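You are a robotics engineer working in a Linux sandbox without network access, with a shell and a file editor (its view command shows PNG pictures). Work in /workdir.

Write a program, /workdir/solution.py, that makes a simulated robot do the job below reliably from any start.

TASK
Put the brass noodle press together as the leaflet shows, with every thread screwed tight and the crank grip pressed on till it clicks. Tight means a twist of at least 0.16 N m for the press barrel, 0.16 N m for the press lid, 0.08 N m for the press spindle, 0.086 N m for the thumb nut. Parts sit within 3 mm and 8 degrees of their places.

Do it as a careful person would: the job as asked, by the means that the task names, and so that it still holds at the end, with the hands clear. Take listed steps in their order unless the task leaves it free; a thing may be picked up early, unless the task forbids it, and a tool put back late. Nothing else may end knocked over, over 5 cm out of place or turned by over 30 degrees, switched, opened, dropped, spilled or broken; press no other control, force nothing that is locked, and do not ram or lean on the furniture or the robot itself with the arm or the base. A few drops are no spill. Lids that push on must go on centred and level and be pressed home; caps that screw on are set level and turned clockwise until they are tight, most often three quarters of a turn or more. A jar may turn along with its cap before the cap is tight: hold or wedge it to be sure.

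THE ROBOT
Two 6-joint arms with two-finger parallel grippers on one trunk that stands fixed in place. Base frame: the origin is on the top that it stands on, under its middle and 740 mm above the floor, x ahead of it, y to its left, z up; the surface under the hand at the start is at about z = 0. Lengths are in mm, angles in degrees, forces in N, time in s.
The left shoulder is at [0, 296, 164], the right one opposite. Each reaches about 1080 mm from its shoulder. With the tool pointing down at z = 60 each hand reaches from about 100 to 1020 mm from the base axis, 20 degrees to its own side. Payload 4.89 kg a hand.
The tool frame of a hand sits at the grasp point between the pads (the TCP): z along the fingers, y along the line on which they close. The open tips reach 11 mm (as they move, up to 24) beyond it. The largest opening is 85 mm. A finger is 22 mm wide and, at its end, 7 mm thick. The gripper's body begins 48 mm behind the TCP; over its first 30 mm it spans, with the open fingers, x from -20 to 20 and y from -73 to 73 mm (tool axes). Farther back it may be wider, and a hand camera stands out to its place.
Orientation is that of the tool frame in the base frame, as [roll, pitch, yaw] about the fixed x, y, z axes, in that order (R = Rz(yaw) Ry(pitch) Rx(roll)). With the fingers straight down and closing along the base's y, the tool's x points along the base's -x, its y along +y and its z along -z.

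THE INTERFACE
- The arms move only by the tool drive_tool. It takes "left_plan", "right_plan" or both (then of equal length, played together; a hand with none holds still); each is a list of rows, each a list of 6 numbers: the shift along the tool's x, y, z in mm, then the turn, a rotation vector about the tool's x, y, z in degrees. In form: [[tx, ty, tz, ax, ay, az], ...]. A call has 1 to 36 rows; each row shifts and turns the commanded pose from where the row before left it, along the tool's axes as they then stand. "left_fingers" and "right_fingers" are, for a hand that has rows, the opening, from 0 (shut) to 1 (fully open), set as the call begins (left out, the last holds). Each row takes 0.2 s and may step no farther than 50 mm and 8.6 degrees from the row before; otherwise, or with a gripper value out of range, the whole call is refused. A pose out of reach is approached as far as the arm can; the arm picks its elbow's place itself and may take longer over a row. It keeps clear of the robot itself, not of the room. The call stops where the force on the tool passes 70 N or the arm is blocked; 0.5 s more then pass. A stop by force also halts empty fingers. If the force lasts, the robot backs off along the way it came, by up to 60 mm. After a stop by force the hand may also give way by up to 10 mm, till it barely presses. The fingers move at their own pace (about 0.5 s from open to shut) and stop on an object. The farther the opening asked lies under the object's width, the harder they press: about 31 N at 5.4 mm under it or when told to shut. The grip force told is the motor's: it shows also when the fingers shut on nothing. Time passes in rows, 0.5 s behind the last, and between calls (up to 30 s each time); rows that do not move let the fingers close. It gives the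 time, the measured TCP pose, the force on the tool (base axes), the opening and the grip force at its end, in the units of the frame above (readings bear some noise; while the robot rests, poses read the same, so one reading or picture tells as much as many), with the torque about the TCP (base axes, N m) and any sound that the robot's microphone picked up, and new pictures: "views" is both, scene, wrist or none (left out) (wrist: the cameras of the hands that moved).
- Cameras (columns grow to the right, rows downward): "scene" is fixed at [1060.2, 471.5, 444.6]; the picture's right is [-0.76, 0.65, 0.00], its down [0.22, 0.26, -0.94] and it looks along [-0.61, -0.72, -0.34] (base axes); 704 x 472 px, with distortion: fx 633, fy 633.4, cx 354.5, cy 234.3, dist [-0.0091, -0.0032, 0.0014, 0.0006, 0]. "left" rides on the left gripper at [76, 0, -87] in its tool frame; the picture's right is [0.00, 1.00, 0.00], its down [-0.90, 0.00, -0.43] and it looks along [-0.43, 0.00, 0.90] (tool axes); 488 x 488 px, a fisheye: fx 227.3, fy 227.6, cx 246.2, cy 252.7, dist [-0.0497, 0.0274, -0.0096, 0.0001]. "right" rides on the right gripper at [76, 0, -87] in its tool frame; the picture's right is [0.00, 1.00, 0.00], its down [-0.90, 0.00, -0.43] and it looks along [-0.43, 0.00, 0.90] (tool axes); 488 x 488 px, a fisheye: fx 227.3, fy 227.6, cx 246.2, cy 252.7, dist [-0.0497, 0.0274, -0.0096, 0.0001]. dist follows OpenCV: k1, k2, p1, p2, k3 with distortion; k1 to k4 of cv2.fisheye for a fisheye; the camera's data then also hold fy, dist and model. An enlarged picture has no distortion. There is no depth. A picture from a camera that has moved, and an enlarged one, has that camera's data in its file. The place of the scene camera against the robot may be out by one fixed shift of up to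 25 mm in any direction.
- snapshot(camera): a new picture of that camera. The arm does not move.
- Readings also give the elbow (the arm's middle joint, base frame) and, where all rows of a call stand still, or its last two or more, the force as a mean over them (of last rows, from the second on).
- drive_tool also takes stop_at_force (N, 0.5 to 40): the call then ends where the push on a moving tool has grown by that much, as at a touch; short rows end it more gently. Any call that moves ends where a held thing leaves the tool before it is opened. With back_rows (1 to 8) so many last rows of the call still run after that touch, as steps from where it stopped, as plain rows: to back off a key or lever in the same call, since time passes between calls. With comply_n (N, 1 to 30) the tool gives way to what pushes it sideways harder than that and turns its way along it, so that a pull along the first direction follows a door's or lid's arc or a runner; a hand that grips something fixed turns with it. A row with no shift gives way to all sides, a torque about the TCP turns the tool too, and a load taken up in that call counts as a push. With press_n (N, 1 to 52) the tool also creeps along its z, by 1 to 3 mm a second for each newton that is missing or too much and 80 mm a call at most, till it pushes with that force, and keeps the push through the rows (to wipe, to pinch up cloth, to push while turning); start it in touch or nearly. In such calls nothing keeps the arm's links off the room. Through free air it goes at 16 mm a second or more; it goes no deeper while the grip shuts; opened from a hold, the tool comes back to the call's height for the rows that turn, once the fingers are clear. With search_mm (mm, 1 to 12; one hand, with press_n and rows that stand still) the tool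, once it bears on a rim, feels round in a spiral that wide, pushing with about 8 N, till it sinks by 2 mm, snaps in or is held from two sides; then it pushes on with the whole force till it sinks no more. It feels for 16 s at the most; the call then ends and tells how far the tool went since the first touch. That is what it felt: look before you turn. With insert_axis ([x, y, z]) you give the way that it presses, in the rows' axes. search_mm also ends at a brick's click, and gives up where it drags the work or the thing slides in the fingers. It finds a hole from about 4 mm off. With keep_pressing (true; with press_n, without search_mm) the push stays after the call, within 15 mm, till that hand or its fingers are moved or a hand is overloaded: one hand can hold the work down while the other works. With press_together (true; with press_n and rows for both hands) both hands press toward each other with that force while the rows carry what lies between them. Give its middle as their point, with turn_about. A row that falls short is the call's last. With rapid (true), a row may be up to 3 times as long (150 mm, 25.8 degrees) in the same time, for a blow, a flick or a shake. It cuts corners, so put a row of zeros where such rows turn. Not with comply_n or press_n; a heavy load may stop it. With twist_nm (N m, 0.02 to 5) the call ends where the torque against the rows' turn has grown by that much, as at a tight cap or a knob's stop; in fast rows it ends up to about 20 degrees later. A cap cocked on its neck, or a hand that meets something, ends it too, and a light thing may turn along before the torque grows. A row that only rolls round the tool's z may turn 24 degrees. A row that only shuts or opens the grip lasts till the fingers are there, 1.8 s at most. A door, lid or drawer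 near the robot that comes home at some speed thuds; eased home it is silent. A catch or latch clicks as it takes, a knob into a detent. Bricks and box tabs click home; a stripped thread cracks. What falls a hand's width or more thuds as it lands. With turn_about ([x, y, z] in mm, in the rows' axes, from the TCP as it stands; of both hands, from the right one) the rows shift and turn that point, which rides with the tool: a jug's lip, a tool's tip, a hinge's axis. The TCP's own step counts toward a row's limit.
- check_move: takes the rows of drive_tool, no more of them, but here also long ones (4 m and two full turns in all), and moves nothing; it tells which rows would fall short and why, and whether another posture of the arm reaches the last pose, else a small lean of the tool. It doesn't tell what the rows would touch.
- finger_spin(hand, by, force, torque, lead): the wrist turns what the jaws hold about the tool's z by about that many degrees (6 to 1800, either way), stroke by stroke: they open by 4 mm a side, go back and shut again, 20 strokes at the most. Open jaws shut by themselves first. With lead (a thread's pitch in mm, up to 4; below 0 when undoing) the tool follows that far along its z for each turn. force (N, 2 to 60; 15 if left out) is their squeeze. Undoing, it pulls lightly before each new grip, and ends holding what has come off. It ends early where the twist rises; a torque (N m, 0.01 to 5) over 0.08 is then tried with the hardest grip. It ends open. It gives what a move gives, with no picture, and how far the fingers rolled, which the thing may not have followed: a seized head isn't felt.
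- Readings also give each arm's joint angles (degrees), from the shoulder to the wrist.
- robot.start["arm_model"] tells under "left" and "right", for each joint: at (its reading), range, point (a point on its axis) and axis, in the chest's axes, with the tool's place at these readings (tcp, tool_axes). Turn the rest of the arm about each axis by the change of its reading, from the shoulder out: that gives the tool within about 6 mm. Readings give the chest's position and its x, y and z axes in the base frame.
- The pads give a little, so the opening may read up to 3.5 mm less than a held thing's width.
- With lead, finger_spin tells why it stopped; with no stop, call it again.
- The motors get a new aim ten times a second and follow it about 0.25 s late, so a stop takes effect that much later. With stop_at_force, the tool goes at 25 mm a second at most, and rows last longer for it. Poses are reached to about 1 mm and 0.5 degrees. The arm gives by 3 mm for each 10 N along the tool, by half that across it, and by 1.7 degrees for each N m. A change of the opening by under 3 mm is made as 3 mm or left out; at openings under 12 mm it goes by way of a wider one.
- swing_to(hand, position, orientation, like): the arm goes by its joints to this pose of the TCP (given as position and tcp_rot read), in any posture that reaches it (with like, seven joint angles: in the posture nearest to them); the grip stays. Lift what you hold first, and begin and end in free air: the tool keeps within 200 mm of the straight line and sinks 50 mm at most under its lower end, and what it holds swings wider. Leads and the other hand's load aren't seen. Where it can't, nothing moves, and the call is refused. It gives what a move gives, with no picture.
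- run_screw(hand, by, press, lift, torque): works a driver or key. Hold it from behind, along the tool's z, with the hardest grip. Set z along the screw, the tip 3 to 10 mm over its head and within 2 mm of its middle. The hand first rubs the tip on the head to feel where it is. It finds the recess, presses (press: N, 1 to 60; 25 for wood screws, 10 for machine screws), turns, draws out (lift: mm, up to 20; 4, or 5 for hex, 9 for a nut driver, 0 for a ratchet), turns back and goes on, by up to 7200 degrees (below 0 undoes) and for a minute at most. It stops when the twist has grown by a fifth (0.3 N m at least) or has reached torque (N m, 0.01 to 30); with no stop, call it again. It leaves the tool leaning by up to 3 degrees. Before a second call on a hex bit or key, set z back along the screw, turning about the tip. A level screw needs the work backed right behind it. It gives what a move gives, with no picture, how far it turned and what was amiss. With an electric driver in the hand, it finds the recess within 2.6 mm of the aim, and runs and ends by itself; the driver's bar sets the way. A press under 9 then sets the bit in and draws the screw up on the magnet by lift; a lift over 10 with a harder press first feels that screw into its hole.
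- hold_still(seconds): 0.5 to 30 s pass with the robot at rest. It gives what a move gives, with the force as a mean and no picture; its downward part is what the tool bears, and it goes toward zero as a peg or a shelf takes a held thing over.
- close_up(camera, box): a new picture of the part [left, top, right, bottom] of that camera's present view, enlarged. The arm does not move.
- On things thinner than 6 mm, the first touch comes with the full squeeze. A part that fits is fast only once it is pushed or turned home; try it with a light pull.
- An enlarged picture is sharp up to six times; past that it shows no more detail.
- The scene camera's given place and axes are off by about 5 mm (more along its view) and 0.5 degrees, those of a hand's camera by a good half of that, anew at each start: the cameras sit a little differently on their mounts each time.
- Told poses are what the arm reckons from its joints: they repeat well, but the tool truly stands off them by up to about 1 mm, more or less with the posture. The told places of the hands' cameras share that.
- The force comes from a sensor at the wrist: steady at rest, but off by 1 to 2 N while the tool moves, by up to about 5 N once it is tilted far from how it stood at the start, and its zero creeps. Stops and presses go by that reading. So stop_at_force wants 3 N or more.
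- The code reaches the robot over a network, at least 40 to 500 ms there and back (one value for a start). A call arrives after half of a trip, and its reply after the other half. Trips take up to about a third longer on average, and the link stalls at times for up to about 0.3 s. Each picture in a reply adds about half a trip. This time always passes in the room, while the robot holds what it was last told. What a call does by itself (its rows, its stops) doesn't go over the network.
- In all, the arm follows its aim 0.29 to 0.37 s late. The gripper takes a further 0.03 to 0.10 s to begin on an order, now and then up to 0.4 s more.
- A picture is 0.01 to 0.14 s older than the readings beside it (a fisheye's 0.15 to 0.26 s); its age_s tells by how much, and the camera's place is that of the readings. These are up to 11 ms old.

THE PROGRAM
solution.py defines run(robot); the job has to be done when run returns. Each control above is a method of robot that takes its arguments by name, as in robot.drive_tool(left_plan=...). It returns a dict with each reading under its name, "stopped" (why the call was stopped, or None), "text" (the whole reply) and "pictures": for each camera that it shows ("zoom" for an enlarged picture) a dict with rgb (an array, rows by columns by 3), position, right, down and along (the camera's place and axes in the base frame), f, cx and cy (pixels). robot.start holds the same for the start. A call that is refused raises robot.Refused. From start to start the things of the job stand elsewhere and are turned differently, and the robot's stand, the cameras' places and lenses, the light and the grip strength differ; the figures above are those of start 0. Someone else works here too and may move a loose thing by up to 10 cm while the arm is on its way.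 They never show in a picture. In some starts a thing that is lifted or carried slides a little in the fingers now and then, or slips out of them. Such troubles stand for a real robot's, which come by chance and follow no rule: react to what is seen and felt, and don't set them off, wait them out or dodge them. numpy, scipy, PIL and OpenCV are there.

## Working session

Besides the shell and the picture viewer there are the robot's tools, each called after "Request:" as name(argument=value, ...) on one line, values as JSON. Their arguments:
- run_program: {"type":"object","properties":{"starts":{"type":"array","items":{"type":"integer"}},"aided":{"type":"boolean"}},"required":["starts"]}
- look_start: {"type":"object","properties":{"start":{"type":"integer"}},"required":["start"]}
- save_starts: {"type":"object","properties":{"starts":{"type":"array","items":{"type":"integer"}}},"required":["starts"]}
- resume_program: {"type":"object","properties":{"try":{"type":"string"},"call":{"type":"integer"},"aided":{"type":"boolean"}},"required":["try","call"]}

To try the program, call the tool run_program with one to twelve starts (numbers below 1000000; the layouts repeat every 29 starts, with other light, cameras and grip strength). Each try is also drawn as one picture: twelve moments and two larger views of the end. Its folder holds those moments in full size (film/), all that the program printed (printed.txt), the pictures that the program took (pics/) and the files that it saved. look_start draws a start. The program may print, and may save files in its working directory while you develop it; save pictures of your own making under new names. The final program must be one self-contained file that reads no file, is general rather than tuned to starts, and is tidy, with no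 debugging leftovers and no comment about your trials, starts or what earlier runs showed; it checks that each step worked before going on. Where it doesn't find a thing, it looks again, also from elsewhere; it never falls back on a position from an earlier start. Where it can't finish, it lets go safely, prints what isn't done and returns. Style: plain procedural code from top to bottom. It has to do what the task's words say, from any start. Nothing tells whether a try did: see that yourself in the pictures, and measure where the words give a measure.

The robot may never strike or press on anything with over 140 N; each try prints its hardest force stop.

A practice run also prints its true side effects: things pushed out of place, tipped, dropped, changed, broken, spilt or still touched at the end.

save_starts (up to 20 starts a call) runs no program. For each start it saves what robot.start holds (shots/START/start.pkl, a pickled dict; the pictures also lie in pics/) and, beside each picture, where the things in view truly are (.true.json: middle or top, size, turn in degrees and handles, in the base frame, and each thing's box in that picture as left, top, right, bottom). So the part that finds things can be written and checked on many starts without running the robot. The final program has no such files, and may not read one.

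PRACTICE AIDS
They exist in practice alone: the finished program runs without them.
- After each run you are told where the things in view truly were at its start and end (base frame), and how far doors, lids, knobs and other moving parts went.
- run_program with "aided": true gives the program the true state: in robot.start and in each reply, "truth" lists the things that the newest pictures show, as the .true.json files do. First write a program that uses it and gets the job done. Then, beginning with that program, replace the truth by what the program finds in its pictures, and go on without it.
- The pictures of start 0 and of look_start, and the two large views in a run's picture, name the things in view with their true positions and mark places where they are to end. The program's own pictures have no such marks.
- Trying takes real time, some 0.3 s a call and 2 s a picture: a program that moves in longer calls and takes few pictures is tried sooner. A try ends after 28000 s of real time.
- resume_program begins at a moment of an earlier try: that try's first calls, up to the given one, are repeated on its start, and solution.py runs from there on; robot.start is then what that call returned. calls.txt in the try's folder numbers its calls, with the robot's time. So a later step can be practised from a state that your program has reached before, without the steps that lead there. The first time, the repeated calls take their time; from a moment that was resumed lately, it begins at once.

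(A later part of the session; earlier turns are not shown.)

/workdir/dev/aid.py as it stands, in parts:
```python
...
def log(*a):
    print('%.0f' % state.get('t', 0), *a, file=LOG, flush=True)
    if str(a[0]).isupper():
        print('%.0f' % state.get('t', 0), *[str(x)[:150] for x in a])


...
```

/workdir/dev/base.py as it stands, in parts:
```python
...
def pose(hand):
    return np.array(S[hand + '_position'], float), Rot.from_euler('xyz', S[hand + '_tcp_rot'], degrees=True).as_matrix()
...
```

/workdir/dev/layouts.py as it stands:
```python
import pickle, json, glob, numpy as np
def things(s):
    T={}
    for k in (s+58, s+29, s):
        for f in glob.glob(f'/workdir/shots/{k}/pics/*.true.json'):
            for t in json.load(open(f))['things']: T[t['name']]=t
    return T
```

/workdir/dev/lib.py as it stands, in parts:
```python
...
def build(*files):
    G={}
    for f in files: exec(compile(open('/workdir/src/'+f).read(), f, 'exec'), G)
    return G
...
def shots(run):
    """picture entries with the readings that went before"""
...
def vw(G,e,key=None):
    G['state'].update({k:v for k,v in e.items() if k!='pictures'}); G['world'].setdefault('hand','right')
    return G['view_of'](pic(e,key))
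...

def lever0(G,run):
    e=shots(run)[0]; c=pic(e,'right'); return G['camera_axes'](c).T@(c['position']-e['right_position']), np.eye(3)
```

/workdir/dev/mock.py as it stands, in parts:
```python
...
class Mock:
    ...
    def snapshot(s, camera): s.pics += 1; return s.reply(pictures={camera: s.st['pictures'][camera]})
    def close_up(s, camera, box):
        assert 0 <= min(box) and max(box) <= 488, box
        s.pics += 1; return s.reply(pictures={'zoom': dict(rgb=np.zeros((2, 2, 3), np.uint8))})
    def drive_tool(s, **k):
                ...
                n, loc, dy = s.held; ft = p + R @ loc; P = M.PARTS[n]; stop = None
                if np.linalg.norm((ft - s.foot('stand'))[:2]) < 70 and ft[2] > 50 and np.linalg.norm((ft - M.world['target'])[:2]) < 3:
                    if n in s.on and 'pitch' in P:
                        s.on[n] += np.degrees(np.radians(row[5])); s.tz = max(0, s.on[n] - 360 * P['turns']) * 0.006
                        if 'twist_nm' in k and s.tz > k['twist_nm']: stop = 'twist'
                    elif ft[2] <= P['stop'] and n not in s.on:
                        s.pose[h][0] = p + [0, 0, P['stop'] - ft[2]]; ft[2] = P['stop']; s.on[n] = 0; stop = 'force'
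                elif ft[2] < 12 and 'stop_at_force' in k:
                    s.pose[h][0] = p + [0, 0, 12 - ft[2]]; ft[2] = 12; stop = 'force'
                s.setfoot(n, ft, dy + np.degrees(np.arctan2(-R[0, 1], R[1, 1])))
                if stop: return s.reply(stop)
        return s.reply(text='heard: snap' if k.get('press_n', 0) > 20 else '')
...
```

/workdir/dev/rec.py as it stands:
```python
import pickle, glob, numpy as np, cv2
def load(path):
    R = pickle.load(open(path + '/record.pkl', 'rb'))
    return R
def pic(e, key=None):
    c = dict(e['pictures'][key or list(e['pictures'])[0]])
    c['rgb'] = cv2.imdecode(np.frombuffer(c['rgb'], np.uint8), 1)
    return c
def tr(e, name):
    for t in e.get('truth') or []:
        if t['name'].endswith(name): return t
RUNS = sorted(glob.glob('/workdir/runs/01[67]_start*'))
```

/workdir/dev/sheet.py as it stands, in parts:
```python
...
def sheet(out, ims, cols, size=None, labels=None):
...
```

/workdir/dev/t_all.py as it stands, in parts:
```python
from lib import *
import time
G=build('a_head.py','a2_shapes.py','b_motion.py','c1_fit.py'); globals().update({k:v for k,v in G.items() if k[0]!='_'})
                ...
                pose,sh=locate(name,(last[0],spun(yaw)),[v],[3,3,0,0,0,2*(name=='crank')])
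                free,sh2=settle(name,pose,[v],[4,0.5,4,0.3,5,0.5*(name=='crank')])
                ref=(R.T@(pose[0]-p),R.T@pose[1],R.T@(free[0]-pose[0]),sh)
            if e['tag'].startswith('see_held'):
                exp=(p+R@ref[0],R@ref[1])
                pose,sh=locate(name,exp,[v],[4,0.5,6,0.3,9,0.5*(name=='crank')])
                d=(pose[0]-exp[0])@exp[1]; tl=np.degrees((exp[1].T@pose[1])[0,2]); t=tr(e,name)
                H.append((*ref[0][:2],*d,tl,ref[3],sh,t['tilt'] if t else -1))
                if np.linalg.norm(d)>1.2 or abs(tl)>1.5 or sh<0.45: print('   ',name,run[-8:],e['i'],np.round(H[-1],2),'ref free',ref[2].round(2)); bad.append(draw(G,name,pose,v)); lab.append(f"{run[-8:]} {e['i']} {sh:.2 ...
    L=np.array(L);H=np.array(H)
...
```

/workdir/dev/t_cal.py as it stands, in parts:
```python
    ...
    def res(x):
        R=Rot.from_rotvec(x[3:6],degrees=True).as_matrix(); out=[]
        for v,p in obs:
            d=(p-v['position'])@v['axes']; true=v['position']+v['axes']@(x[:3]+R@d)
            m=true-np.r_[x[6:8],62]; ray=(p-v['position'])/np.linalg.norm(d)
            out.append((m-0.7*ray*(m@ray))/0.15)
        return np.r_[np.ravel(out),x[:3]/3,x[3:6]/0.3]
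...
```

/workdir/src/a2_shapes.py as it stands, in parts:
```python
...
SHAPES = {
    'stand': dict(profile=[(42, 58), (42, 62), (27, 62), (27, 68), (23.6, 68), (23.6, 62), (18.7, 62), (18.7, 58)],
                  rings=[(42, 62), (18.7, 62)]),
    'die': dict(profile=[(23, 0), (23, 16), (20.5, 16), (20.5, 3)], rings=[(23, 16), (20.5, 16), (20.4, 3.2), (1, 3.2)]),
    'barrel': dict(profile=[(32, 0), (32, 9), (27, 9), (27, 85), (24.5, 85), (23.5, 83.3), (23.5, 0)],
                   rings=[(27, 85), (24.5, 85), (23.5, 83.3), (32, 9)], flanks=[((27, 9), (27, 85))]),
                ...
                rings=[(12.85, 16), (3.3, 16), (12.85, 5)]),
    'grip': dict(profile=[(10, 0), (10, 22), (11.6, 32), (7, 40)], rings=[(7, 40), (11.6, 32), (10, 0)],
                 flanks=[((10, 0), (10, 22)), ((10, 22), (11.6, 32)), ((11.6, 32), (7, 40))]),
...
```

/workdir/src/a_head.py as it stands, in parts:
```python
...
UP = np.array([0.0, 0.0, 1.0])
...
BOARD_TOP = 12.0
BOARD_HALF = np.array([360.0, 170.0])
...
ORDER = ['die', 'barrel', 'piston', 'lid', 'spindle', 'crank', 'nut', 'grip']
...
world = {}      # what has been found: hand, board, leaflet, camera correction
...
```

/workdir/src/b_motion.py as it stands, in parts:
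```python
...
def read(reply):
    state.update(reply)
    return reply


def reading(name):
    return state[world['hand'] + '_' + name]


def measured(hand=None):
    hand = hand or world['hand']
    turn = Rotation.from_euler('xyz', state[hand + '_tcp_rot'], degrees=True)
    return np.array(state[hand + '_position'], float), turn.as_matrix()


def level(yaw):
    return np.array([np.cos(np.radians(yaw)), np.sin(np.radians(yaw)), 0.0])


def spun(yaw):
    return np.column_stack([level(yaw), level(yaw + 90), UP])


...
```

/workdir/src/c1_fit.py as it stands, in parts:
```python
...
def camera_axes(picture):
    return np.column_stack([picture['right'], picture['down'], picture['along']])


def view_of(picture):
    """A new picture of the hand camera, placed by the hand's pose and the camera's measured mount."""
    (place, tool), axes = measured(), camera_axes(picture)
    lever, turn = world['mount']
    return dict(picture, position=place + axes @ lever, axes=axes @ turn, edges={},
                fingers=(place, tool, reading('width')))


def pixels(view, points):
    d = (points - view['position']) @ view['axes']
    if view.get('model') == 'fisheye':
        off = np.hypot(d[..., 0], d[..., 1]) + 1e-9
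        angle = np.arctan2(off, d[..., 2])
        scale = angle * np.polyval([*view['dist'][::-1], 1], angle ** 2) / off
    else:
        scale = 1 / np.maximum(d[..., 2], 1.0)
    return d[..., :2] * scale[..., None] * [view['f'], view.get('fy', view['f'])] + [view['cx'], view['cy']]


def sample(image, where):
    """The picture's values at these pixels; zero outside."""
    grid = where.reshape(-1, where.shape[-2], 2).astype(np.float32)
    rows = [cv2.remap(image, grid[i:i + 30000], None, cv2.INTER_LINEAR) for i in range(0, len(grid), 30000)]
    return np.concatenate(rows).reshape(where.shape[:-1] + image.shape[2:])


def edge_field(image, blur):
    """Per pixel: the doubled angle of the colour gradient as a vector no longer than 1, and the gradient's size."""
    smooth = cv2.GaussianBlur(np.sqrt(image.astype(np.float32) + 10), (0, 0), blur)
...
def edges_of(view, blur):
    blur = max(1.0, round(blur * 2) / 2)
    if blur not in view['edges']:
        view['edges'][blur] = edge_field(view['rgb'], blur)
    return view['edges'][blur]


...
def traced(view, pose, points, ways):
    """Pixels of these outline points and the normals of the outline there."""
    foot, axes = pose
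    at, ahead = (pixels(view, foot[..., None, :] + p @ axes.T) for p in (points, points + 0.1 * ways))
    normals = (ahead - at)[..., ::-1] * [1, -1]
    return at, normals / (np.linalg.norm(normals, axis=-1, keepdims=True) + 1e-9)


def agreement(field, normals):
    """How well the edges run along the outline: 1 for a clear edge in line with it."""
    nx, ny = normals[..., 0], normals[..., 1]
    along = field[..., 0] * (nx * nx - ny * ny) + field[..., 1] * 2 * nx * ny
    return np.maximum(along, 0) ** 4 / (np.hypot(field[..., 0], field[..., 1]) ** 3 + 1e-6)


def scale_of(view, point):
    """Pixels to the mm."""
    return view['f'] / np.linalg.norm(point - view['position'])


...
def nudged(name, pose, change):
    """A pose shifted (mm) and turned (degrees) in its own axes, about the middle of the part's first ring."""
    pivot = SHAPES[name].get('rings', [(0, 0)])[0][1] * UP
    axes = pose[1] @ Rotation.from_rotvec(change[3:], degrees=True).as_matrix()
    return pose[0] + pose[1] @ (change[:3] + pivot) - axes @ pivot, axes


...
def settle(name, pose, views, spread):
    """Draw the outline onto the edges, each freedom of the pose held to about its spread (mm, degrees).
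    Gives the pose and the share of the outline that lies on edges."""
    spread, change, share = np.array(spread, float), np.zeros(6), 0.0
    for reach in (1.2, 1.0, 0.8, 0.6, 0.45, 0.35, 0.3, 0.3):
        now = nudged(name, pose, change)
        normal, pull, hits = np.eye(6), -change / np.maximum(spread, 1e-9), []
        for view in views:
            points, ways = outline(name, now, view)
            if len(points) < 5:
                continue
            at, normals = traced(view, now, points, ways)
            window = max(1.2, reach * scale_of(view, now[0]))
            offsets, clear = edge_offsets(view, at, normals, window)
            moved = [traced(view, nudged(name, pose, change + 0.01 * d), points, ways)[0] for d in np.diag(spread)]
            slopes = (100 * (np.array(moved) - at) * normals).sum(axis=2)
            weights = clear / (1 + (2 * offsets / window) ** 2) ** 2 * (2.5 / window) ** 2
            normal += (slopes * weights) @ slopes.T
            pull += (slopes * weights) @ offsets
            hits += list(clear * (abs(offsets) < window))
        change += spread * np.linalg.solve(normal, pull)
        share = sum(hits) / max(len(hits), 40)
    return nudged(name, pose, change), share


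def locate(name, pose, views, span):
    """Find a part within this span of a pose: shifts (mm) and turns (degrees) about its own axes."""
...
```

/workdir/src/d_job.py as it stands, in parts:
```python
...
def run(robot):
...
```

```bash
cd /workdir; python3 - <<'E'
s=open('src/c1_fit.py').read()
s=s.replace('''about the middle of the part's first ring."""
    pivot = SHAPES[name].get('rings', [(0, 0)])[0][1] * UP''','''about the place where it is gripped."""
    pivot = np.array(SHAPES[name].get('pivot', [0, 0, 0]))''')
s=s.replace("weights = clear / (1 + (2 * offsets / window) ** 2) ** 2 * (2.5 / window) ** 2","weights = clear / (1 + (2 * offsets / window) ** 2) ** 2 * 150 / (window ** 2 * len(points))")
open('src/c1_fit.py','w').write(s)
s=open('src/a2_shapes.py').read()
for n,p in dict(die='0, 0, 12',barrel='0, 0, 73',piston='0, 0, 55',lid='0, 0, 22',spindle='0, 0, 35',crank='10, 0, 6',nut='0, 0, 11',grip='0, 0, 32').items():
    s=s.replace(f"'{n}': dict(",f"'{n}': dict(pivot=[{p}], ")
open('src/a2_shapes.py','w').write(s)
s=open('dev/t_all.py').read()
s=s.replace("free,sh2=settle(name,pose,[v],[4,0.5,4,0.3,5,0.5*(name=='crank')])","SP=[1,0.5,4,3 if name in('spindle','grip','piston') else 0.5,5,0.5*(name=='crank')]; free,sh=locate(name,pose,[v],[1.5,1,0.3,SP[3],3*(SP[3]>1)+0.3,SP[5]]); pose=free")
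s=s.replace("R.T@(free[0]-pose[0]),sh)","np.degrees((R.T@pose[1])[:2,2]),sh)")
s=s.replace("pose,sh=locate(name,exp,[v],[4,0.5,6,0.3,9,0.5*(name=='crank')])","""pose,sh=settle(name,exp,[v],[0.7,0.3,1,SP[3]/3,1.5,SP[5]])
                if sh<0.85*ref[3]: pose,sh=max((pose,sh),locate(name,exp,[v],[1,0.5,6,SP[3],9,SP[5]]),key=lambda r:r[1]); print('      wide',name,run[-8:])""")
s=s.replace("tl=np.degrees((exp[1].T@pose[1])[0,2])","tl=np.degrees((spun(yaw).T@pose[1])[0,2]*0+np.arccos(min(1,pose[1][2,2])))")
s=s.replace("np.linalg.norm(d)>1.2 or abs(tl)>1.5 or sh<0.45","np.linalg.norm(d)>1.0 or abs(tl-H[-1][-1])>1.5 or sh<0.55").replace("'ref free'","'ref tilt'")
s=s.replace("import time","import time; np.set_printoptions(suppress=True,linewidth=200)")
open('dev/t_all.py','w').write(s)
E
cd dev; (python3 t_all.py die barrel piston lid > ../tmp/o1.txt 2>&1 &  python3 t_all.py spindle crank nut grip > ../tmp/o2.txt 2>&1; wait); cat ../tmp/o1.txt ../tmp/o2.txt
```

```text
die loose max err 1.0 share min/med 0.9 0.94 neg max 0.27 | held x,y [0.08 0.01] [0.65 0.09] d med [ 0.1  -0.   -0.15  0.26] mad [0.05 0.02 0.06 0.08] sh [0.89 0.89] 9s
      wide barrel 7_start1
      wide barrel 7_start2
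barrel loose max err 1.1 share min/med 0.8 0.88 neg max 0.18 | held x,y [-0.01 -0.09] [0.88 0.21] d med [ 0.09 -0.01  0.01  0.43] mad [0.09 0.07 0.03 0.17] sh [0.85 0.72] 14s
      wide piston _start18
    piston _start18 105 [ 0.55  1.41 -1.2  -1.35 -1.28  0.69  0.79  0.81  1.  ] ref tilt [-0.23 -1.43]
piston loose max err 12.6 share min/med 0.09 0.87 neg max 0.24 | held x,y [ 0.33 -0.02] [0.69 0.81] d med [-0.15 -0.07  0.1   0.61] mad [0.03 0.05 0.06 0.11] sh [0.77 0.76] 11s
lid loose max err 1.2 share min/med 0.74 0.84 neg max 0.17 | held x,y [0.05 0.03] [0.65 0.11] d med [-0.04 -0.01 -0.01  0.29] mad [0.08 0.03 0.1  0.11] sh [0.74 0.71] 7s
      wide spindle 6_start8
    spindle 6_start8 143 [-1.81 -0.8   0.65  0.13 -1.12  1.34  0.62  0.59  1.  ] ref tilt [-0.33  1.26]
      wide spindle 7_start1
      wide spindle _start19
    spindle _start19 144 [-0.11 -2.34  0.87 -0.07 -0.93  4.    0.62  0.57  4.  ] ref tilt [-0.65  3.72]
      wide spindle 7_start5
    spindle 7_start5 172 [-1.17 -2.62  0.23  0.05 -1.14  4.3   0.66  0.51  4.  ] ref tilt [-0.37  4.03]
spindle loose max err 1.1 share min/med 0.62 0.68 neg max 0.2 | held x,y [-0.42 -0.37] [1.01 1.5 ] d med [ 0.13  0.02 -0.19  1.41] mad [0.16 0.12 0.34 0.51] sh [0.56 0.51] 8s
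      wide crank 7_start1
    crank 7_start1 205 [11.42  0.15  1.22  0.29 -1.89  0.78  0.86  0.78  0.  ] ref tilt [-0.09  0.09]
    crank _start12 213 [ 9.89  0.09 -0.1  -0.04  0.03  2.36  0.91  0.81  4.  ] ref tilt [-0.23 -0.07]
      wide crank _start18
    crank _start18 230 [10.57  0.08  0.85  0.01 -1.75  3.13  0.85  0.86  4.  ] ref tilt [0.04 0.13]
      wide crank 7_start4
crank loose max err 1.6 share min/med 0.79 0.85 neg max 0.43 | held x,y [10.67  0.11] [0.63 0.08] d med [ 0.02 -0.04 -0.35  0.69] mad [0.15 0.15 0.33 0.32] sh [0.79 0.78] 12s
nut loose max err 1.1 share min/med 0.8 0.84 neg max 0.2 | held x,y [-0.35  0.06] [1.02 0.11] d med [ 0.05 -0.   -0.17  0.66] mad [0.08 0.02 0.09 0.32] sh [0.71 0.66] 5s
grip loose max err 0.8 share min/med 0.73 0.86 neg max 0.24 | held x,y [-1.06 -0.41] [0.65 0.91] d med [-0.01 -0.06  0.02  1.63] mad [0.04 0.05 0.04 0.9 ] sh [0.6 0.7] 8s
```

```bash
cd /workdir/dev; python3 - <<'E'
import cv2
a=cv2.imread('/workdir/tmp/bad_die.png'); print(a.shape); cv2.imwrite('/workdir/tmp/a.png',a[:380,:760])
E
```

```text
(380, 1900, 3)
```

View /workdir/tmp/a.png

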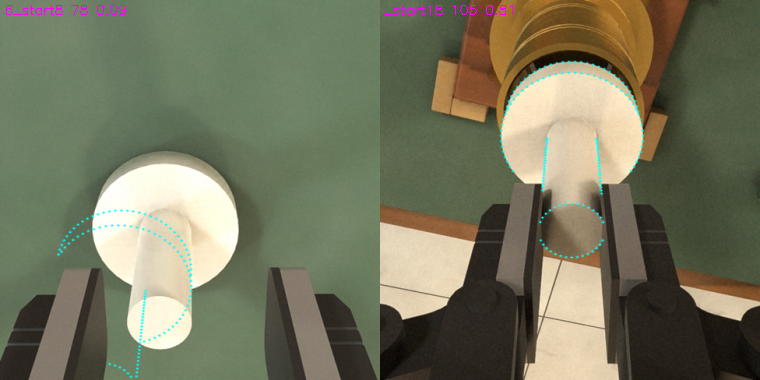

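```bash
cd /workdir/dev; cat > t_board.py <<'E'
from lib import *
from layouts import things
np.set_printoptions(suppress=True,linewidth=200)
G=build('a_head.py','a2_shapes.py','b_motion.py','c1_fit.py'); globals().update({k:v for k,v in G.items() if k[0]!='_'})
ims=[]
for s in list(range(20))+list(range(29,39)):
    st=pickle.load(open(f'/workdir/shots/{s}/start.pkl','rb')); b=[t for n,t in things(s%29).items() if 'board' in n][0]
    P=np.array([(u,v,12) for u in range(-340,341,20) for v in range(-150,151,20)],float)@spun(b['yaw']).T+np.r_[b['centre'][:2],0]
    out=[]
    for k,c in st['pictures'].items():
        v=dict(c,axes=camera_axes(c)); at=pixels(v,P); col=sample(c['rgb'],at[None])[0].astype(float); ok=col.sum(1)>30
        g=(col[ok,1]-col[ok,0])/col[ok].sum(1); h=(col[ok,1]-col[ok,2])/col[ok].sum(1)
        out.append(f"{k[0]} {ok.mean():.2f} g-r {np.median(g):.3f} g-b {np.median(h):.3f}")
    if s<14: print(s,' | '.join(out))
    if s in (0,3,8,12,17,33):
        X,Y=np.meshgrid(np.arange(0,1100,4.),np.arange(-800,800,4.),indexing='ij'); Q=np.dstack([X,Y,0*X+12])[::-1,::-1]
        ims.append(np.vstack([sample(c['rgb'],pixels(dict(c,axes=camera_axes(c)),Q)) for c in st['pictures'].values()]))
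sheet('/workdir/tmp/a.png',ims,6,620)
E
python3 t_board.py
```

```text
0 s 0.98 g-r 0.039 g-b 0.097 | r 1.00 g-r -0.004 g-b 0.114 | l 1.00 g-r 0.051 g-b 0.093
1 s 0.97 g-r 0.043 g-b 0.094 | r 1.00 g-r 0.047 g-b 0.100 | l 1.00 g-r 0.103 g-b 0.066
2 s 1.00 g-r 0.014 g-b 0.083 | r 1.00 g-r 0.023 g-b 0.096 | l 1.00 g-r 0.068 g-b 0.073
3 s 0.98 g-r 0.026 g-b 0.094 | r 1.00 g-r 0.014 g-b 0.095 | l 1.00 g-r 0.026 g-b 0.098
4 s 0.95 g-r 0.043 g-b 0.091 | r 1.00 g-r 0.053 g-b 0.116 | l 1.00 g-r 0.060 g-b 0.088
5 s 1.00 g-r 0.056 g-b 0.074 | r 1.00 g-r 0.054 g-b 0.092 | l 1.00 g-r 0.053 g-b 0.078
6 s 1.00 g-r 0.023 g-b 0.085 | r 0.99 g-r 0.035 g-b 0.098 | l 0.96 g-r 0.043 g-b 0.083
7 s 0.97 g-r 0.008 g-b 0.092 | r 0.92 g-r 0.024 g-b 0.090 | l 0.99 g-r 0.042 g-b 0.082
8 s 1.00 g-r 0.043 g-b 0.092 | r 1.00 g-r 0.049 g-b 0.090 | l 1.00 g-r 0.029 g-b 0.098
9 s 1.00 g-r 0.029 g-b 0.091 | r 1.00 g-r 0.033 g-b 0.078 | l 0.99 g-r 0.047 g-b 0.087
10 s 1.00 g-r 0.041 g-b 0.087 | r 1.00 g-r 0.041 g-b 0.098 | l 0.97 g-r 0.042 g-b 0.087
11 s 0.97 g-r 0.033 g-b 0.105 | r 0.99 g-r 0.050 g-b 0.110 | l 1.00 g-r 0.068 g-b 0.087
12 s 0.97 g-r 0.045 g-b 0.085 | r 1.00 g-r 0.057 g-b 0.106 | l 0.83 g-r 0.049 g-b 0.085
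13 s 1.00 g-r 0.024 g-b 0.098 | r 1.00 g-r 0.034 g-b 0.088 | l 1.00 g-r 0.036 g-b 0.081
```

View /workdir/tmp/a.png

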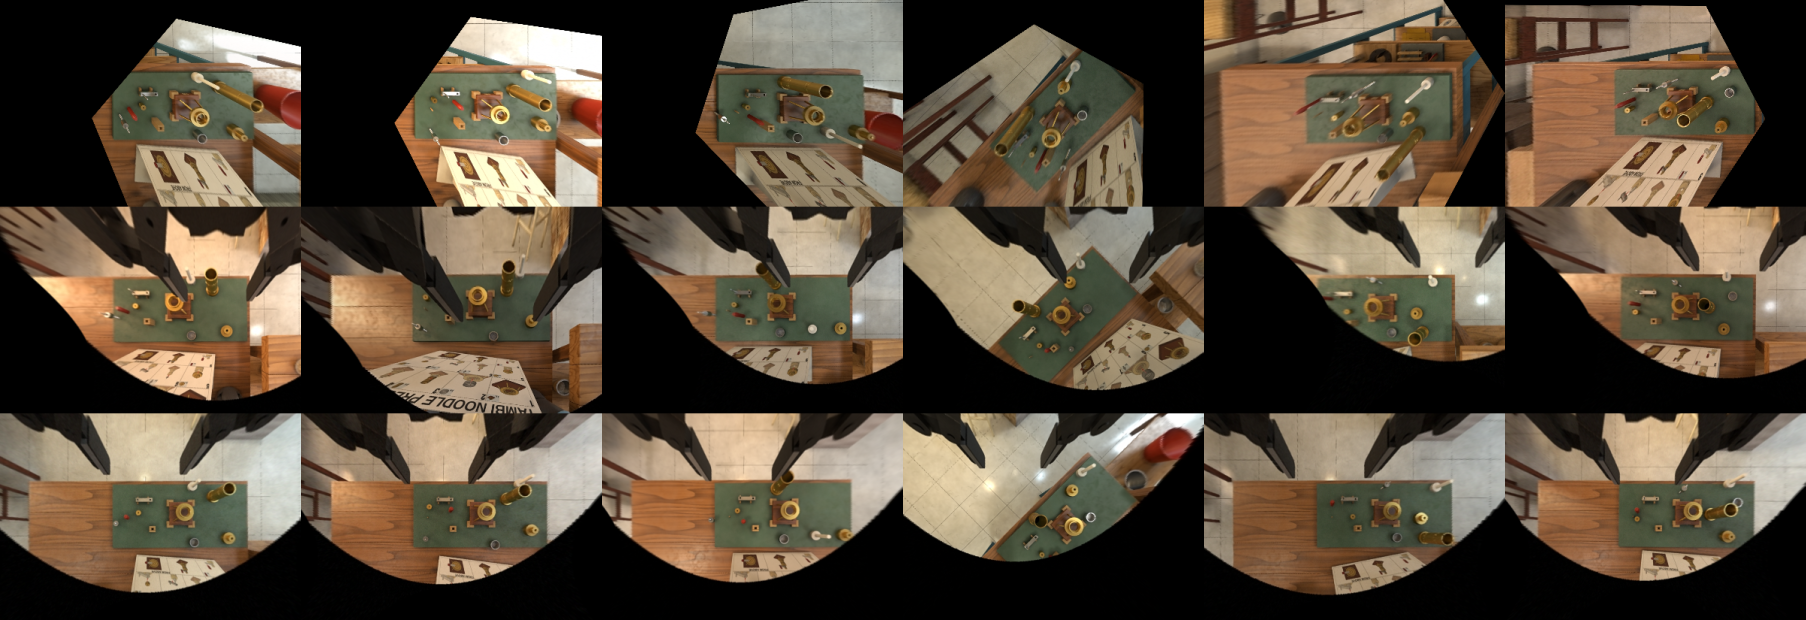

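```bash
cd /workdir; cat > src/c2_find.py <<'E'


# ---------------------------------------------------------------- finding things in wide views

def greenness(view):
    """Per pixel: 1 on the board's felt, -1 off it, 0 where it is too dark to tell."""
    if 'green' not in view:
        r, g, b = np.moveaxis(cv2.GaussianBlur(view['rgb'].astype(np.float32), (0, 0), 0.8), 2, 0)
        total = r + g + b
        green = (2 * g - r - b > 0.065 * total) & (g - r > -0.025 * total)
        view['green'] = (np.where(green, 1, -1) * (total > 100)).astype(np.float32)
    return view['green']


def flat_grid(xs, ys, z):
    x, y = np.meshgrid(xs, ys, indexing='ij')
    return np.dstack([x, y, 0 * x + z])


def find_board(views):
    """The middle and the yaw, but for half a turn, of the rectangle that takes in the most green; or None."""
    best, steps = (0.45, None), np.arange(-700.0, 701, 8)
    grid = flat_grid(steps, steps, BOARD_TOP)
    for yaw in np.arange(0, 180, 2.0):
        points = grid @ spun(yaw).T + [550, 0, 0]
        votes = np.array([sample(greenness(view), pixels(view, points)) for view in views])
        green = np.maximum(votes, 0).sum(axis=0) / np.maximum(abs(votes).sum(axis=0), 1)
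        cover = cv2.blur(green, tuple(int(n) for n in BOARD_HALF[::-1] / 4), borderType=cv2.BORDER_CONSTANT)
        if cover.max() > best[0]:
            best = (cover.max(), (points.reshape(-1, 3)[cover.argmax()] * [1, 1, 0], yaw))
    return best[1]


def in_sight(view, points):
    """Whether these points lie well inside the hand camera's picture and clear of the gripper."""
    place, tool, _ = view['fingers']
    rays = points - view['position']
    rays /= np.linalg.norm(rays, axis=-1, keepdims=True)
    x, y, z = np.moveaxis(rays @ tool, -1, 0)
    behind_hand = (x < -1.5 * z) | ((x < -0.56 * z) & (abs(y) > 0.3 * z))
    return (rays @ view['axes'][:, 2] > 0.4) & (rays[..., 2] < -0.55) & ~behind_hand


def likely_feet(name, view, count):
    """Where a wide view shows the part's top rings best, as (score, foot), on the board and close beside it."""
    middle, yaw = world['board']
    grid = flat_grid(*(np.arange(-half - 45, half + 46, 2.5) for half in BOARD_HALF), BOARD_TOP)
    grid[(abs(grid[..., :2]) > BOARD_HALF + 2).any(axis=2), 2] = 0
    feet = middle + grid @ spun(yaw).T
    rings = SHAPES[name]['rings'][:2]
    tops = feet + rings[0][1] * UP
    open_to = in_sight(view, tops) & (sample(greenness(view), pixels(view, tops)) < 0.5)
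    ways = [(ring, angle) for ring in rings for angle in np.linspace(0, 360, int(4 + ring[0]), endpoint=False)]
    points = np.array([radius * level(angle) + height * UP for (radius, height), angle in ways])
    at, normals = traced(view, (feet[open_to], np.eye(3)), points, np.array([level(a + 90) for _, a in ways]))
    scores = np.zeros(open_to.shape)
    scores[open_to] = agreement(sample(edges_of(view, 1.0), at), normals).mean(axis=1)
    peaks = np.argwhere((scores == ndimage.maximum_filter(scores, 9)) & (scores > 0))
    return sorted(((scores[i, j], feet[i, j]) for i, j in peaks), key=lambda peak: -peak[0])[:count]
E
cd dev; cat > t_board.py <<'E'
from lib import *
from layouts import things
import time
G=build('a_head.py','a2_shapes.py','b_motion.py','c1_fit.py','c2_find.py'); globals().update({k:v for k,v in G.items() if k[0]!='_'})
o=[];t0=time.time()
for s in list(range(20))+list(range(29,39)):
    st=pickle.load(open(f'/workdir/shots/{s}/start.pkl','rb')); b=[t for n,t in things(s%29).items() if 'board' in n][0]
    r=find_board([dict(c,axes=camera_axes(c)) for c in st['pictures'].values()])
    o.append((s,*(r[0][:2]-b['centre'][:2]).round().astype(int).tolist(),int(r[1]-b['yaw'])) if r else (s,None))
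print(o,time.time()-t0)
E
cat > t_ring.py <<'E'
from lib import *
import time
G=build('a_head.py','a2_shapes.py','b_motion.py','c1_fit.py','c2_find.py'); globals().update({k:v for k,v in G.items() if k[0]!='_'})
CAL=pickle.load(open('/workdir/tmp/cal.pkl','rb')); t0=time.time()
for run in RUNS:
    world['mount']=CAL[run]; S=[e for e in shots(run) if e['tag']=='look_around' and e['method']=='snapshot']
    T={n:next((tr(e,n) for e in S if tr(e,n)),None) for n in ORDER+['board']}
    world['board']=(np.r_[T['board']['centre'][:2],0],T['board']['yaw']); V=[vw(G,S[i]) for i in (0,3,4)]; line=run[-8:]
    for n in ORDER:
        if n=='crank': continue
        line+=f' |{n[:3]}'
        for v in V:
            f=np.r_[T[n]['centre'][:2],T[n]['foot_top_z'][0]]
            if not in_sight(v,(f+SHAPES[n]['rings'][0][1]*UP)[None])[0]: line+='    -  '; continue
            c=likely_feet(n,v,9); k=[i for i,(s,p) in enumerate(c) if np.linalg.norm((p-f)[:2])<9]
            line+=f' {k[0]}:{c[k[0]][0]*100:.0f}/{c[0 if k[0] else 1][0]*100:.0f}' if k else f' X/{c[0][0]*100:.0f}'
    print(line)
print(time.time()-t0)
E
(python3 t_board.py > ../tmp/o1.txt 2>&1 & python3 t_ring.py > ../tmp/o2.txt 2>&1; wait); cat ../tmp/o1.txt ../tmp/o2.txt
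```

```text
[(0, -9, 4, 0), (1, -9, 4, 0), (2, -1, 4, 0), (3, -9, -4, 0), (4, -9, 4, 0), (5, -1, 4, 0), (6, -1, 4, 0), (7, -9, 4, 0), (8, -9, -4, 0), (9, -9, 4, 0), (10, -7, 14, 0), (11, -9, 4, 0), (12, -17, 5, 1), (13, -9, -4, 0), (14, -7, 4, 0), (15, -9, 4, 0), (16, -9, 4, 0), (17, -9, 4, 0), (18, -9, 4, 0), (19, -9, 4, 0), (29, -9, 4, 0), (30, -1, 4, 0), (31, -9, 4, 0), (32, -9, 4, 0), (33, -9, 4, 0), (34, -9, 4, 0), (35, -9, -4, 0), (36, -1, 4, 0), (37, -9, 4, 0), (38, -11, -4, 2)] 20.915522575378418
6_start3 |die 0:89/77 0:74/73    -   |bar    -   0:86/63    -   |pis    -   2:57/58 0:62/53 |lid 0:91/63 X/78 0:93/49 |spi 0:57/50 1:72/73    -   |nut    -   0:81/65    -   |gri    -   1:75/82    -  
6_start8 |die 2:80/86 0:86/80    -   |bar 1:83/93 0:85/65    -   |pis 1:77/83 1:63/67    -   |lid 0:94/78    -   0:93/47 |spi 2:49/54 1:72/72    -   |nut    -   0:88/76    -   |gri 2:51/59 0:88/80    -  
7_start1 |die 2:80/85 0:83/81    -   |bar 0:81/75    -   0:85/81 |pis 0:75/68 0:80/72 0:77/52 |lid 0:80/74    -   0:93/70 |spi 1:65/71 2:68/81 0:62/57 |nut 0:78/55 0:83/70    -   |gri 1:56/58 0:88/82    -  
_start10 |die 2:76/80    -   1:81/95 |bar    -      -      -   |pis 0:81/61 0:78/65 0:91/68 |lid 0:96/65 0:85/69    -   |spi    -   2:66/76    -   |nut 0:82/57 0:86/77    -   |gri 4:45/67 0:88/80    -  
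_start12 |die 1:82/89 0:78/78 1:80/82 |bar    -   1:79/91    -   |pis    -   0:68/62 0:72/65 |lid 0:91/61 0:84/79    -   |spi 1:67/74 1:65/74    -   |nut 0:79/68 0:88/61    -   |gri 1:68/73 1:74/79    -  
_start13 |die 0:82/81 0:82/79    -   |bar 1:85/88    -   0:87/79 |pis 0:78/66 0:67/61 0:88/42 |lid 0:95/67 0:82/64    -   |spi 1:52/54 2:67/74    -   |nut    -   0:90/75    -   |gri    -   0:88/83    -  
_start18 |die 2:73/93 0:85/79    -   |bar    -      -   0:88/85 |pis 0:88/67 X/67    -   |lid 0:87/54    -   0:92/78 |spi    -   2:69/72    -   |nut 0:74/54 0:81/71    -   |gri 2:57/62 0:85/77    -  
_start19 |die 1:80/83 0:79/78    -   |bar 0:92/92 X/65    -   |pis    -   0:72/66 0:66/48 |lid 0:91/81    -   0:95/47 |spi    -   3:50/71    -   |nut 0:83/52 0:90/67    -   |gri    -   0:84/80    -  
7_start2 |die 3:72/96    -   0:85/39 |bar 1:83/88 0:90/83    -   |pis 0:90/65 0:81/62    -   |lid 0:95/72 0:93/79    -   |spi    -   2:62/75    -   |nut 0:79/56 0:81/66    -   |gri 3:53/64 1:79/80    -  
7_start4 |die 0:84/78 2:66/77 0:84/71 |bar 1:91/92 0:82/67 0:93/89 |pis    -   1:61/62 1:69/71 |lid 0:93/77 4:52/75 0:91/77 |spi 1:62/63 2:70/75    -   |nut 0:71/60 0:81/78    -   |gri    -   0:89/80    -  
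7_start5 |die 0:82/78 1:70/71 0:82/70 |bar 0:83/74 0:71/61    -   |pis    -      -   0:74/70 |lid 1:69/77    -   0:93/62 |spi    -   0:74/72    -   |nut    -   0:85/74    -   |gri 2:52/57 0:89/77    -  
7_start7 |die 1:83/84 2:66/80 0:66/47 |bar 0:91/58    -   0:90/82 |pis 0:74/68 0:72/60    -   |lid    -   0:74/69    -   |spi    -   2:72/74    -   |nut 0:76/52 0:84/72    -   |gri    -   0:84/78    -  
40.61910033226013
```

```bash
cd /workdir/dev; cat > t_col.py <<'E'
from lib import *
np.set_printoptions(suppress=True,linewidth=200)
G=build('a_head.py','a2_shapes.py','b_motion.py','c1_fit.py','c2_find.py'); globals().update({k:v for k,v in G.items() if k[0]!='_'})
CAL=pickle.load(open('/workdir/tmp/cal.pkl','rb')); C={n:[] for n in ORDER+['table','block','leaflet']}
for run in RUNS:
    world['mount']=CAL[run]; S=[e for e in shots(run) if e['tag']=='look_around' and e['method']=='snapshot']
    T={n:next((tr(e,n) for e in S if tr(e,n)),None) for n in ORDER+['board','leaflet']}
    mid,yaw=np.r_[T['board']['centre'][:2],0],T['board']['yaw']
    for v in [vw(G,S[i]) for i in (0,3,4)]:
        felt=np.median(v['rgb'][greenness(v)>0],axis=0)
        for n in C:
            if n=='table': P=mid+np.array([(u,200,0) for u in range(-100,100,30)])@spun(yaw).T
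            elif n=='block': P=mid+np.array([(130+a,70+b,40) for a,b in((10,0),(-10,0),(0,10),(0,-10))])@spun(yaw).T
            elif n=='leaflet': P=np.r_[T[n]['centre'][:2],0]+np.array([(u,-94+148*.03,5+258*.03) for u in range(-150,150,30)])@spun(T[n]['yaw']).T
            else:
                f=np.r_[T[n]['centre'][:2],T[n]['foot_top_z'][0]]; r,h=SHAPES[n]['rings'][0]
                if n=='grip': r,h=11.6,32
                P=np.array([f+0.65*r*level(a)+h*UP for a in range(0,360,45)]) if n!='crank' else np.array([f+s*level(T[n]['yaw'])+9*UP for s in range(-20,25,8)])
            if in_sight(v,P).all():
                c=np.median(sample(v['rgb'],pixels(v,P)[None])[0],axis=0); l=np.log((c+8)/(felt+8)); C[n].append((l[0]-l[1],l[2]-l[1],l[1]))
for n,c in C.items():
    c=np.array(c); print(n,len(c),'r/g',np.percentile(c[:,0],[0,50,100]).round(2),'b/g',np.percentile(c[:,1],[0,50,100]).round(2),'g',np.percentile(c[:,2],[0,50,100]).round(2))
E
python3 t_col.py
```

```text
die 25 r/g [0.14 0.2  0.23] b/g [0.08 0.15 0.22] g [-0.31 -0.11  0.45]
barrel 15 r/g [0.27 0.44 0.57] b/g [-1.1  -0.78 -0.38] g [-1.15 -1.05 -0.86]
piston 24 r/g [0.17 0.2  0.23] b/g [0.06 0.11 0.14] g [0.64 0.71 0.84]
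lid 22 r/g [0.2  0.33 0.42] b/g [-0.54 -0.36 -0.18] g [-0.13  0.47  1.05]
spindle 17 r/g [0.1  0.22 0.26] b/g [0.01 0.09 0.27] g [-0.02  0.26  1.11]
crank 13 r/g [0.22 0.24 0.27] b/g [0.   0.06 0.08] g [0.14 0.26 0.6 ]
nut 19 r/g [0.32 0.39 0.43] b/g [-0.53 -0.44 -0.24] g [0.08 0.18 0.37]
grip 19 r/g [0.93 1.1  1.23] b/g [-0.14 -0.08  0.02] g [-0.78 -0.65 -0.5 ]
table 24 r/g [0.21 0.45 0.54] b/g [-0.22 -0.14  0.07] g [-0.63 -0.16  0.46]
block 24 r/g [-0.03  0.11  0.36] b/g [-0.22 -0.04  0.06] g [-0.17 -0.06  0.07]
leaflet 16 r/g [0.21 0.24 0.26] b/g [0.04 0.07 0.09] g [0.41 0.47 0.74]
```

```bash
cd /workdir; python3 - <<'E'
s=open('src/c1_fit.py').read()
a=s.index('def view_of'); b=s.index('def pixels')
s=s[:a]+'''def view_of(picture):
    """A new picture of the hand camera, placed by the hand's pose and the camera's measured mount."""
    (place, tool), (eye, turn) = measured(), world['mount']
    return dict(picture, position=place + tool @ eye, axes=tool @ turn @ tool.T @ camera_axes(picture), edges={},
                fingers=(place, tool, reading('width')))


def view_from(place, tool):
    """The hand camera as it would stand with the hand at this pose."""
    eye, turn = world['mount']
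    return dict(world['lens'], position=place + tool @ eye, axes=tool @ turn @ world['lens']['axes'],
                fingers=(place, tool, 85.0))


def snap(robot):
    return view_of(read(robot.snapshot(camera=world['hand']))['pictures'][world['hand']])


def zoom(robot, middle, radius):
    """An enlarged picture of a ball round this point."""
    view = view_from(*measured())
    half = np.clip(radius * scale_of(view, middle), 41, 130)
    u, v = np.clip(pixels(view, middle), half, world['lens']['size'] - half)
    box = [int(round(x)) for x in (u - half, v - half, u + half, v + half)]
    return view_of(read(robot.close_up(camera=world['hand'], box=box))['pictures']['zoom'])


'''+s[b:]
open('src/c1_fit.py','w').write(s)

s=open('src/c2_find.py').read()
a=s.index('def likely_feet')
s=s[:a]+'''def tint_of(view, points):
    """Mean colour at these points against the felt's: logarithms of red over green, blue over green, and green."""
    felt = np.median(view['rgb'][greenness(view) > 0], axis=0) if (greenness(view) > 0).any() else 100.0
    r, g, b = np.moveaxis(np.log((sample(view['rgb'], pixels(view, points)).mean(axis=-2) + 8) / (felt + 8)), -1, 0)
    return np.stack([r - g, b - g, g], -1)


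def sketch(name):
    """For a search from afar: points and directions of a standing part's top edges, and points within them."""
    shape = SHAPES[name]
    if name == 'crank':
        edges = [(np.add(a, t * np.subtract(b, a)), np.subtract(b, a) / np.linalg.norm(np.subtract(b, a)))
                 for a, b in shape['lines'] for t in np.linspace(0.2, 0.8, 2 + int(abs(b[0] - a[0]) / 12))]
        within = [(x, 0, 9) for x in (-8, 10, 25, 40, 55, 69)]
    else:
        edges = [(radius * level(a) + height * UP, level(a + 90)) for radius, height in shape['rings'][:2]
                 for a in np.linspace(0, 360, int(4 + radius), endpoint=False)]
        radius, height = shape['rings'][0]
        within = [0.65 * radius * level(a) + height * UP for a in range(0, 360, 60)]
    return np.array([e[0] for e in edges]), np.array([e[1] for e in edges]), np.array(within, float)


def likely_poses(name, view):
    """Poses on the board or close beside it at which a wide view shows something like the part, the best first."""
    middle, yaw = world['board']
    grid = flat_grid(*(np.arange(-half - 45, half + 46, 2.5) for half in BOARD_HALF), BOARD_TOP)
    grid[(abs(grid[..., :2]) > BOARD_HALF + 2).any(axis=2), 2] = 0
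    feet, (points, ways, within) = middle + grid @ spun(yaw).T, sketch(name)
    scores, turns = np.zeros(feet.shape[:2]), np.zeros(feet.shape[:2])
    for turn in np.arange(yaw, yaw + 360, 6 if name == 'crank' else 360):
        axes = spun(turn)
        cells = np.argwhere(np.ones(scores.shape, bool))
        for point in within @ axes.T:
            tops = feet[tuple(cells.T)] + point
            keep = in_sight(view, tops) & (sample(greenness(view), pixels(view, tops)) < 0.5) if len(tops) else []
            cells = cells[keep]
        if len(cells):
            cells = tuple(cells.T)
            at, normals = traced(view, (feet[cells], axes), points, ways)
            odd = (tint_of(view, feet[cells][:, None] + within @ axes.T) - SHAPES[name]['tint']) / [0.15, 0.25, 0.6]
            score = agreement(sample(edges_of(view, 1.0), at), normals).mean(axis=1)
            score *= 0.4 + 0.6 * np.exp(-0.5 * (odd ** 2).sum(axis=1))
            turns[cells] = np.where(score > scores[cells], turn, turns[cells])
            scores[cells] = np.maximum(score, scores[cells])
    peaks = np.argwhere((scores == ndimage.maximum_filter(scores, 9)) & (scores > 0.3))
    return [(feet[i, j], spun(turns[i, j]), scores[i, j]) for i, j in sorted(peaks, key=lambda p: -scores[tuple(p)])]


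def find_leaflet(views):
    """The place and yaw at which the leaflet's pale face stands out best from the wood round its lower part."""
    slope = np.array([0, 148, 258]) / np.hypot(148, 258)
    rim = [((x, -94, 5), slope) for x in np.linspace(-200, 200, 12)]
    rim += [((side * 210, -94, 5) + s * slope, (-side, 0, 0)) for side in (-1, 1) for s in np.linspace(8, 120, 6)]
    points, inward = (np.array([edge[k] for edge in rim], float) for k in (0, 1))
    pales = [np.log((view['rgb'][..., 2] + 8.0) / (view['rgb'][..., 0] + 8.0)).astype(np.float32) for view in views]
    middle, yaw = world['board']
    best = (0.0, middle + 320 * level(yaw + 90), yaw)
    for shift, step, turn in ((100, 5.0, 2.5), (8, 1.0, 0.5)):
        steps = np.arange(-shift, shift + 1, step)
        spots, around = flat_grid(steps, steps, 0).reshape(-1, 1, 3) + best[1], best[2]
        best = (0.0, *best[1:])
        for yaw in around + turn * np.arange(-7, 8):
            scores = 0.0
            for view, pale in zip(views, pales):
                inner, outer = (spots + (points + s * inward) @ spun(yaw).T for s in (1.5 + 0.7 * step, -1.5 - 0.7 * step))
                rise_in = sample(pale, pixels(view, inner)) - sample(pale, pixels(view, outer))
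                scores = scores + (np.clip(rise_in, 0, 0.3) * in_sight(view, outer)).mean(axis=1)
            if scores.max() > best[0]:
                best = (scores.max(), spots[scores.argmax(), 0], yaw)
    return best
'''
open('src/c2_find.py','w').write(s)

s=open('src/a2_shapes.py').read()
for n,t in dict(die='0.2, 0.15, 0',barrel='0.44, -0.75, -1',piston='0.2, 0.11, 0.7',lid='0.33, -0.36, 0.45',spindle='0.22, 0.1, 0.3',crank='0.24, 0.06, 0.3',nut='0.38, -0.42, 0.25',grip='1.1, -0.08, -0.6').items():
    s=s.replace(f"'{n}': dict(",f"'{n}': dict(tint=[{t}], ")
s=s.replace("rings=[(7, 40), (11.6, 32), (10, 0)]","rings=[(11.6, 32), (7, 40), (10, 0)]")
open('src/a2_shapes.py','w').write(s)

s=open('dev/lib.py').read()
s=s[:s.index('\ndef lever0')]+'''
def lever0(G,run):
    e=shots(run)[0]; c=pic(e,'right'); G['state'].update({k:v for k,v in e.items() if k!='pictures'}); p,R=G['measured']('right')
    return R.T@(c['position']-p), np.eye(3)
'''
open('dev/lib.py','w').write(s)
s=open('dev/t_cal.py').read()
s=s.replace("d=(p-v['position'])@v['axes']; true=v['position']+v['axes']@(x[:3]+R@d)","T=v['fingers'][1]; d=(p-v['position'])@T; true=v['position']+T@(x[:3]+R@d)")
open('dev/t_cal.py','w').write(s)
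E
cd dev; python3 t_cal.py | tail -3; cat > t_ring.py <<'E'
from lib import *
import time
G=build('a_head.py','a2_shapes.py','b_motion.py','c1_fit.py','c2_find.py'); globals().update({k:v for k,v in G.items() if k[0]!='_'})
CAL=pickle.load(open('/workdir/tmp/cal.pkl','rb')); t0=time.time()
for run in RUNS[int(sys.argv[1])::2]:
    world['mount']=CAL[run]; S=[e for e in shots(run) if e['tag']=='look_around' and e['method']=='snapshot']
    T={n:next((tr(e,n) for e in S if tr(e,n)),None) for n in ORDER+['board','leaflet']}
    world['board']=(np.r_[T['board']['centre'][:2],0],T['board']['yaw']); V=[vw(G,S[i]) for i in (0,3,4)]; line=run[-7:]
    sc,m,y=find_leaflet([vw(G,S[i]) for i in (0,1,2)]); line+=f" L {sc:.2f} {(m[:2]-T['leaflet']['centre'][:2]).round()} {y-T['leaflet']['yaw']:.1f}"
    for n in ORDER:
        line+=f' |{n[:2]}'
        for v in V:
            f=np.r_[T[n]['centre'][:2],T[n]['foot_top_z'][0]]-(n=='crank')*31*level(T[n]['yaw'])
            if not in_sight(v,f+sketch(n)[2]@spun(T[n]['yaw']).T).all(): continue
            c=likely_poses(n,v); k=[i for i,(p,R,s) in enumerate(c) if np.linalg.norm((p-f)[:2])<9]
            line+=f' {k[0]}:{c[k[0]][2]*100:.0f}/{len(c)}' if k else f' X/{len(c)}'
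    print(line)
print(time.time()-t0)
E
(python3 t_ring.py 0 > ../tmp/o1.txt 2>&1 & python3 t_ring.py 1 > ../tmp/o2.txt 2>&1; wait); cat ../tmp/o1.txt ../tmp/o2.txt
```

```text
/017_start4 0.94 [-1.49 -0.23  6.98  0.06 -0.1   0.02] [-0.17 -0.38] res [0.16 0.41 0.27 0.13 0.22 0.1 ]
/017_start5 0.91 [2.01 0.16 0.61 0.33 0.15 0.19] [0.26 0.07] res [0.17 0.28 0.21 0.04 0.08 0.18]
/017_start7 0.95 [-3.42 -0.31  0.87  0.1  -0.29 -0.02] [-0.32  0.45] res [0.14 0.17 0.15 0.17 0.12 0.15]
Traceback (most recent call last):
  File "/workdir/dev/t_ring.py", line 15, in <module>
    c=likely_poses(n,v); k=[i for i,(p,R,s) in enumerate(c) if np.linalg.norm((p-f)[:2])<9]
  File "c2_find.py", line 78, in likely_poses
  File "c1_fit.py", line 48, in sample
cv2.error: OpenCV(4.12.0) /io/opencv/modules/imgproc/src/imgwarp.cpp:1713: error: (-215:Assertion failed) dst.cols < SHRT_MAX && dst.rows < SHRT_MAX && src.cols < SHRT_MAX && src.rows < SHRT_MAX in function 'remap'

Traceback (most recent call last):
  File "/workdir/dev/t_ring.py", line 15, in <module>
    c=likely_poses(n,v); k=[i for i,(p,R,s) in enumerate(c) if np.linalg.norm((p-f)[:2])<9]
  File "c2_find.py", line 78, in likely_poses
  File "c1_fit.py", line 48, in sample
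cv2.error: OpenCV(4.12.0) /io/opencv/modules/imgproc/src/imgwarp.cpp:1713: error: (-215:Assertion failed) dst.cols < SHRT_MAX && dst.rows < SHRT_MAX && src.cols < SHRT_MAX && src.rows < SHRT_MAX in function 'remap'
```

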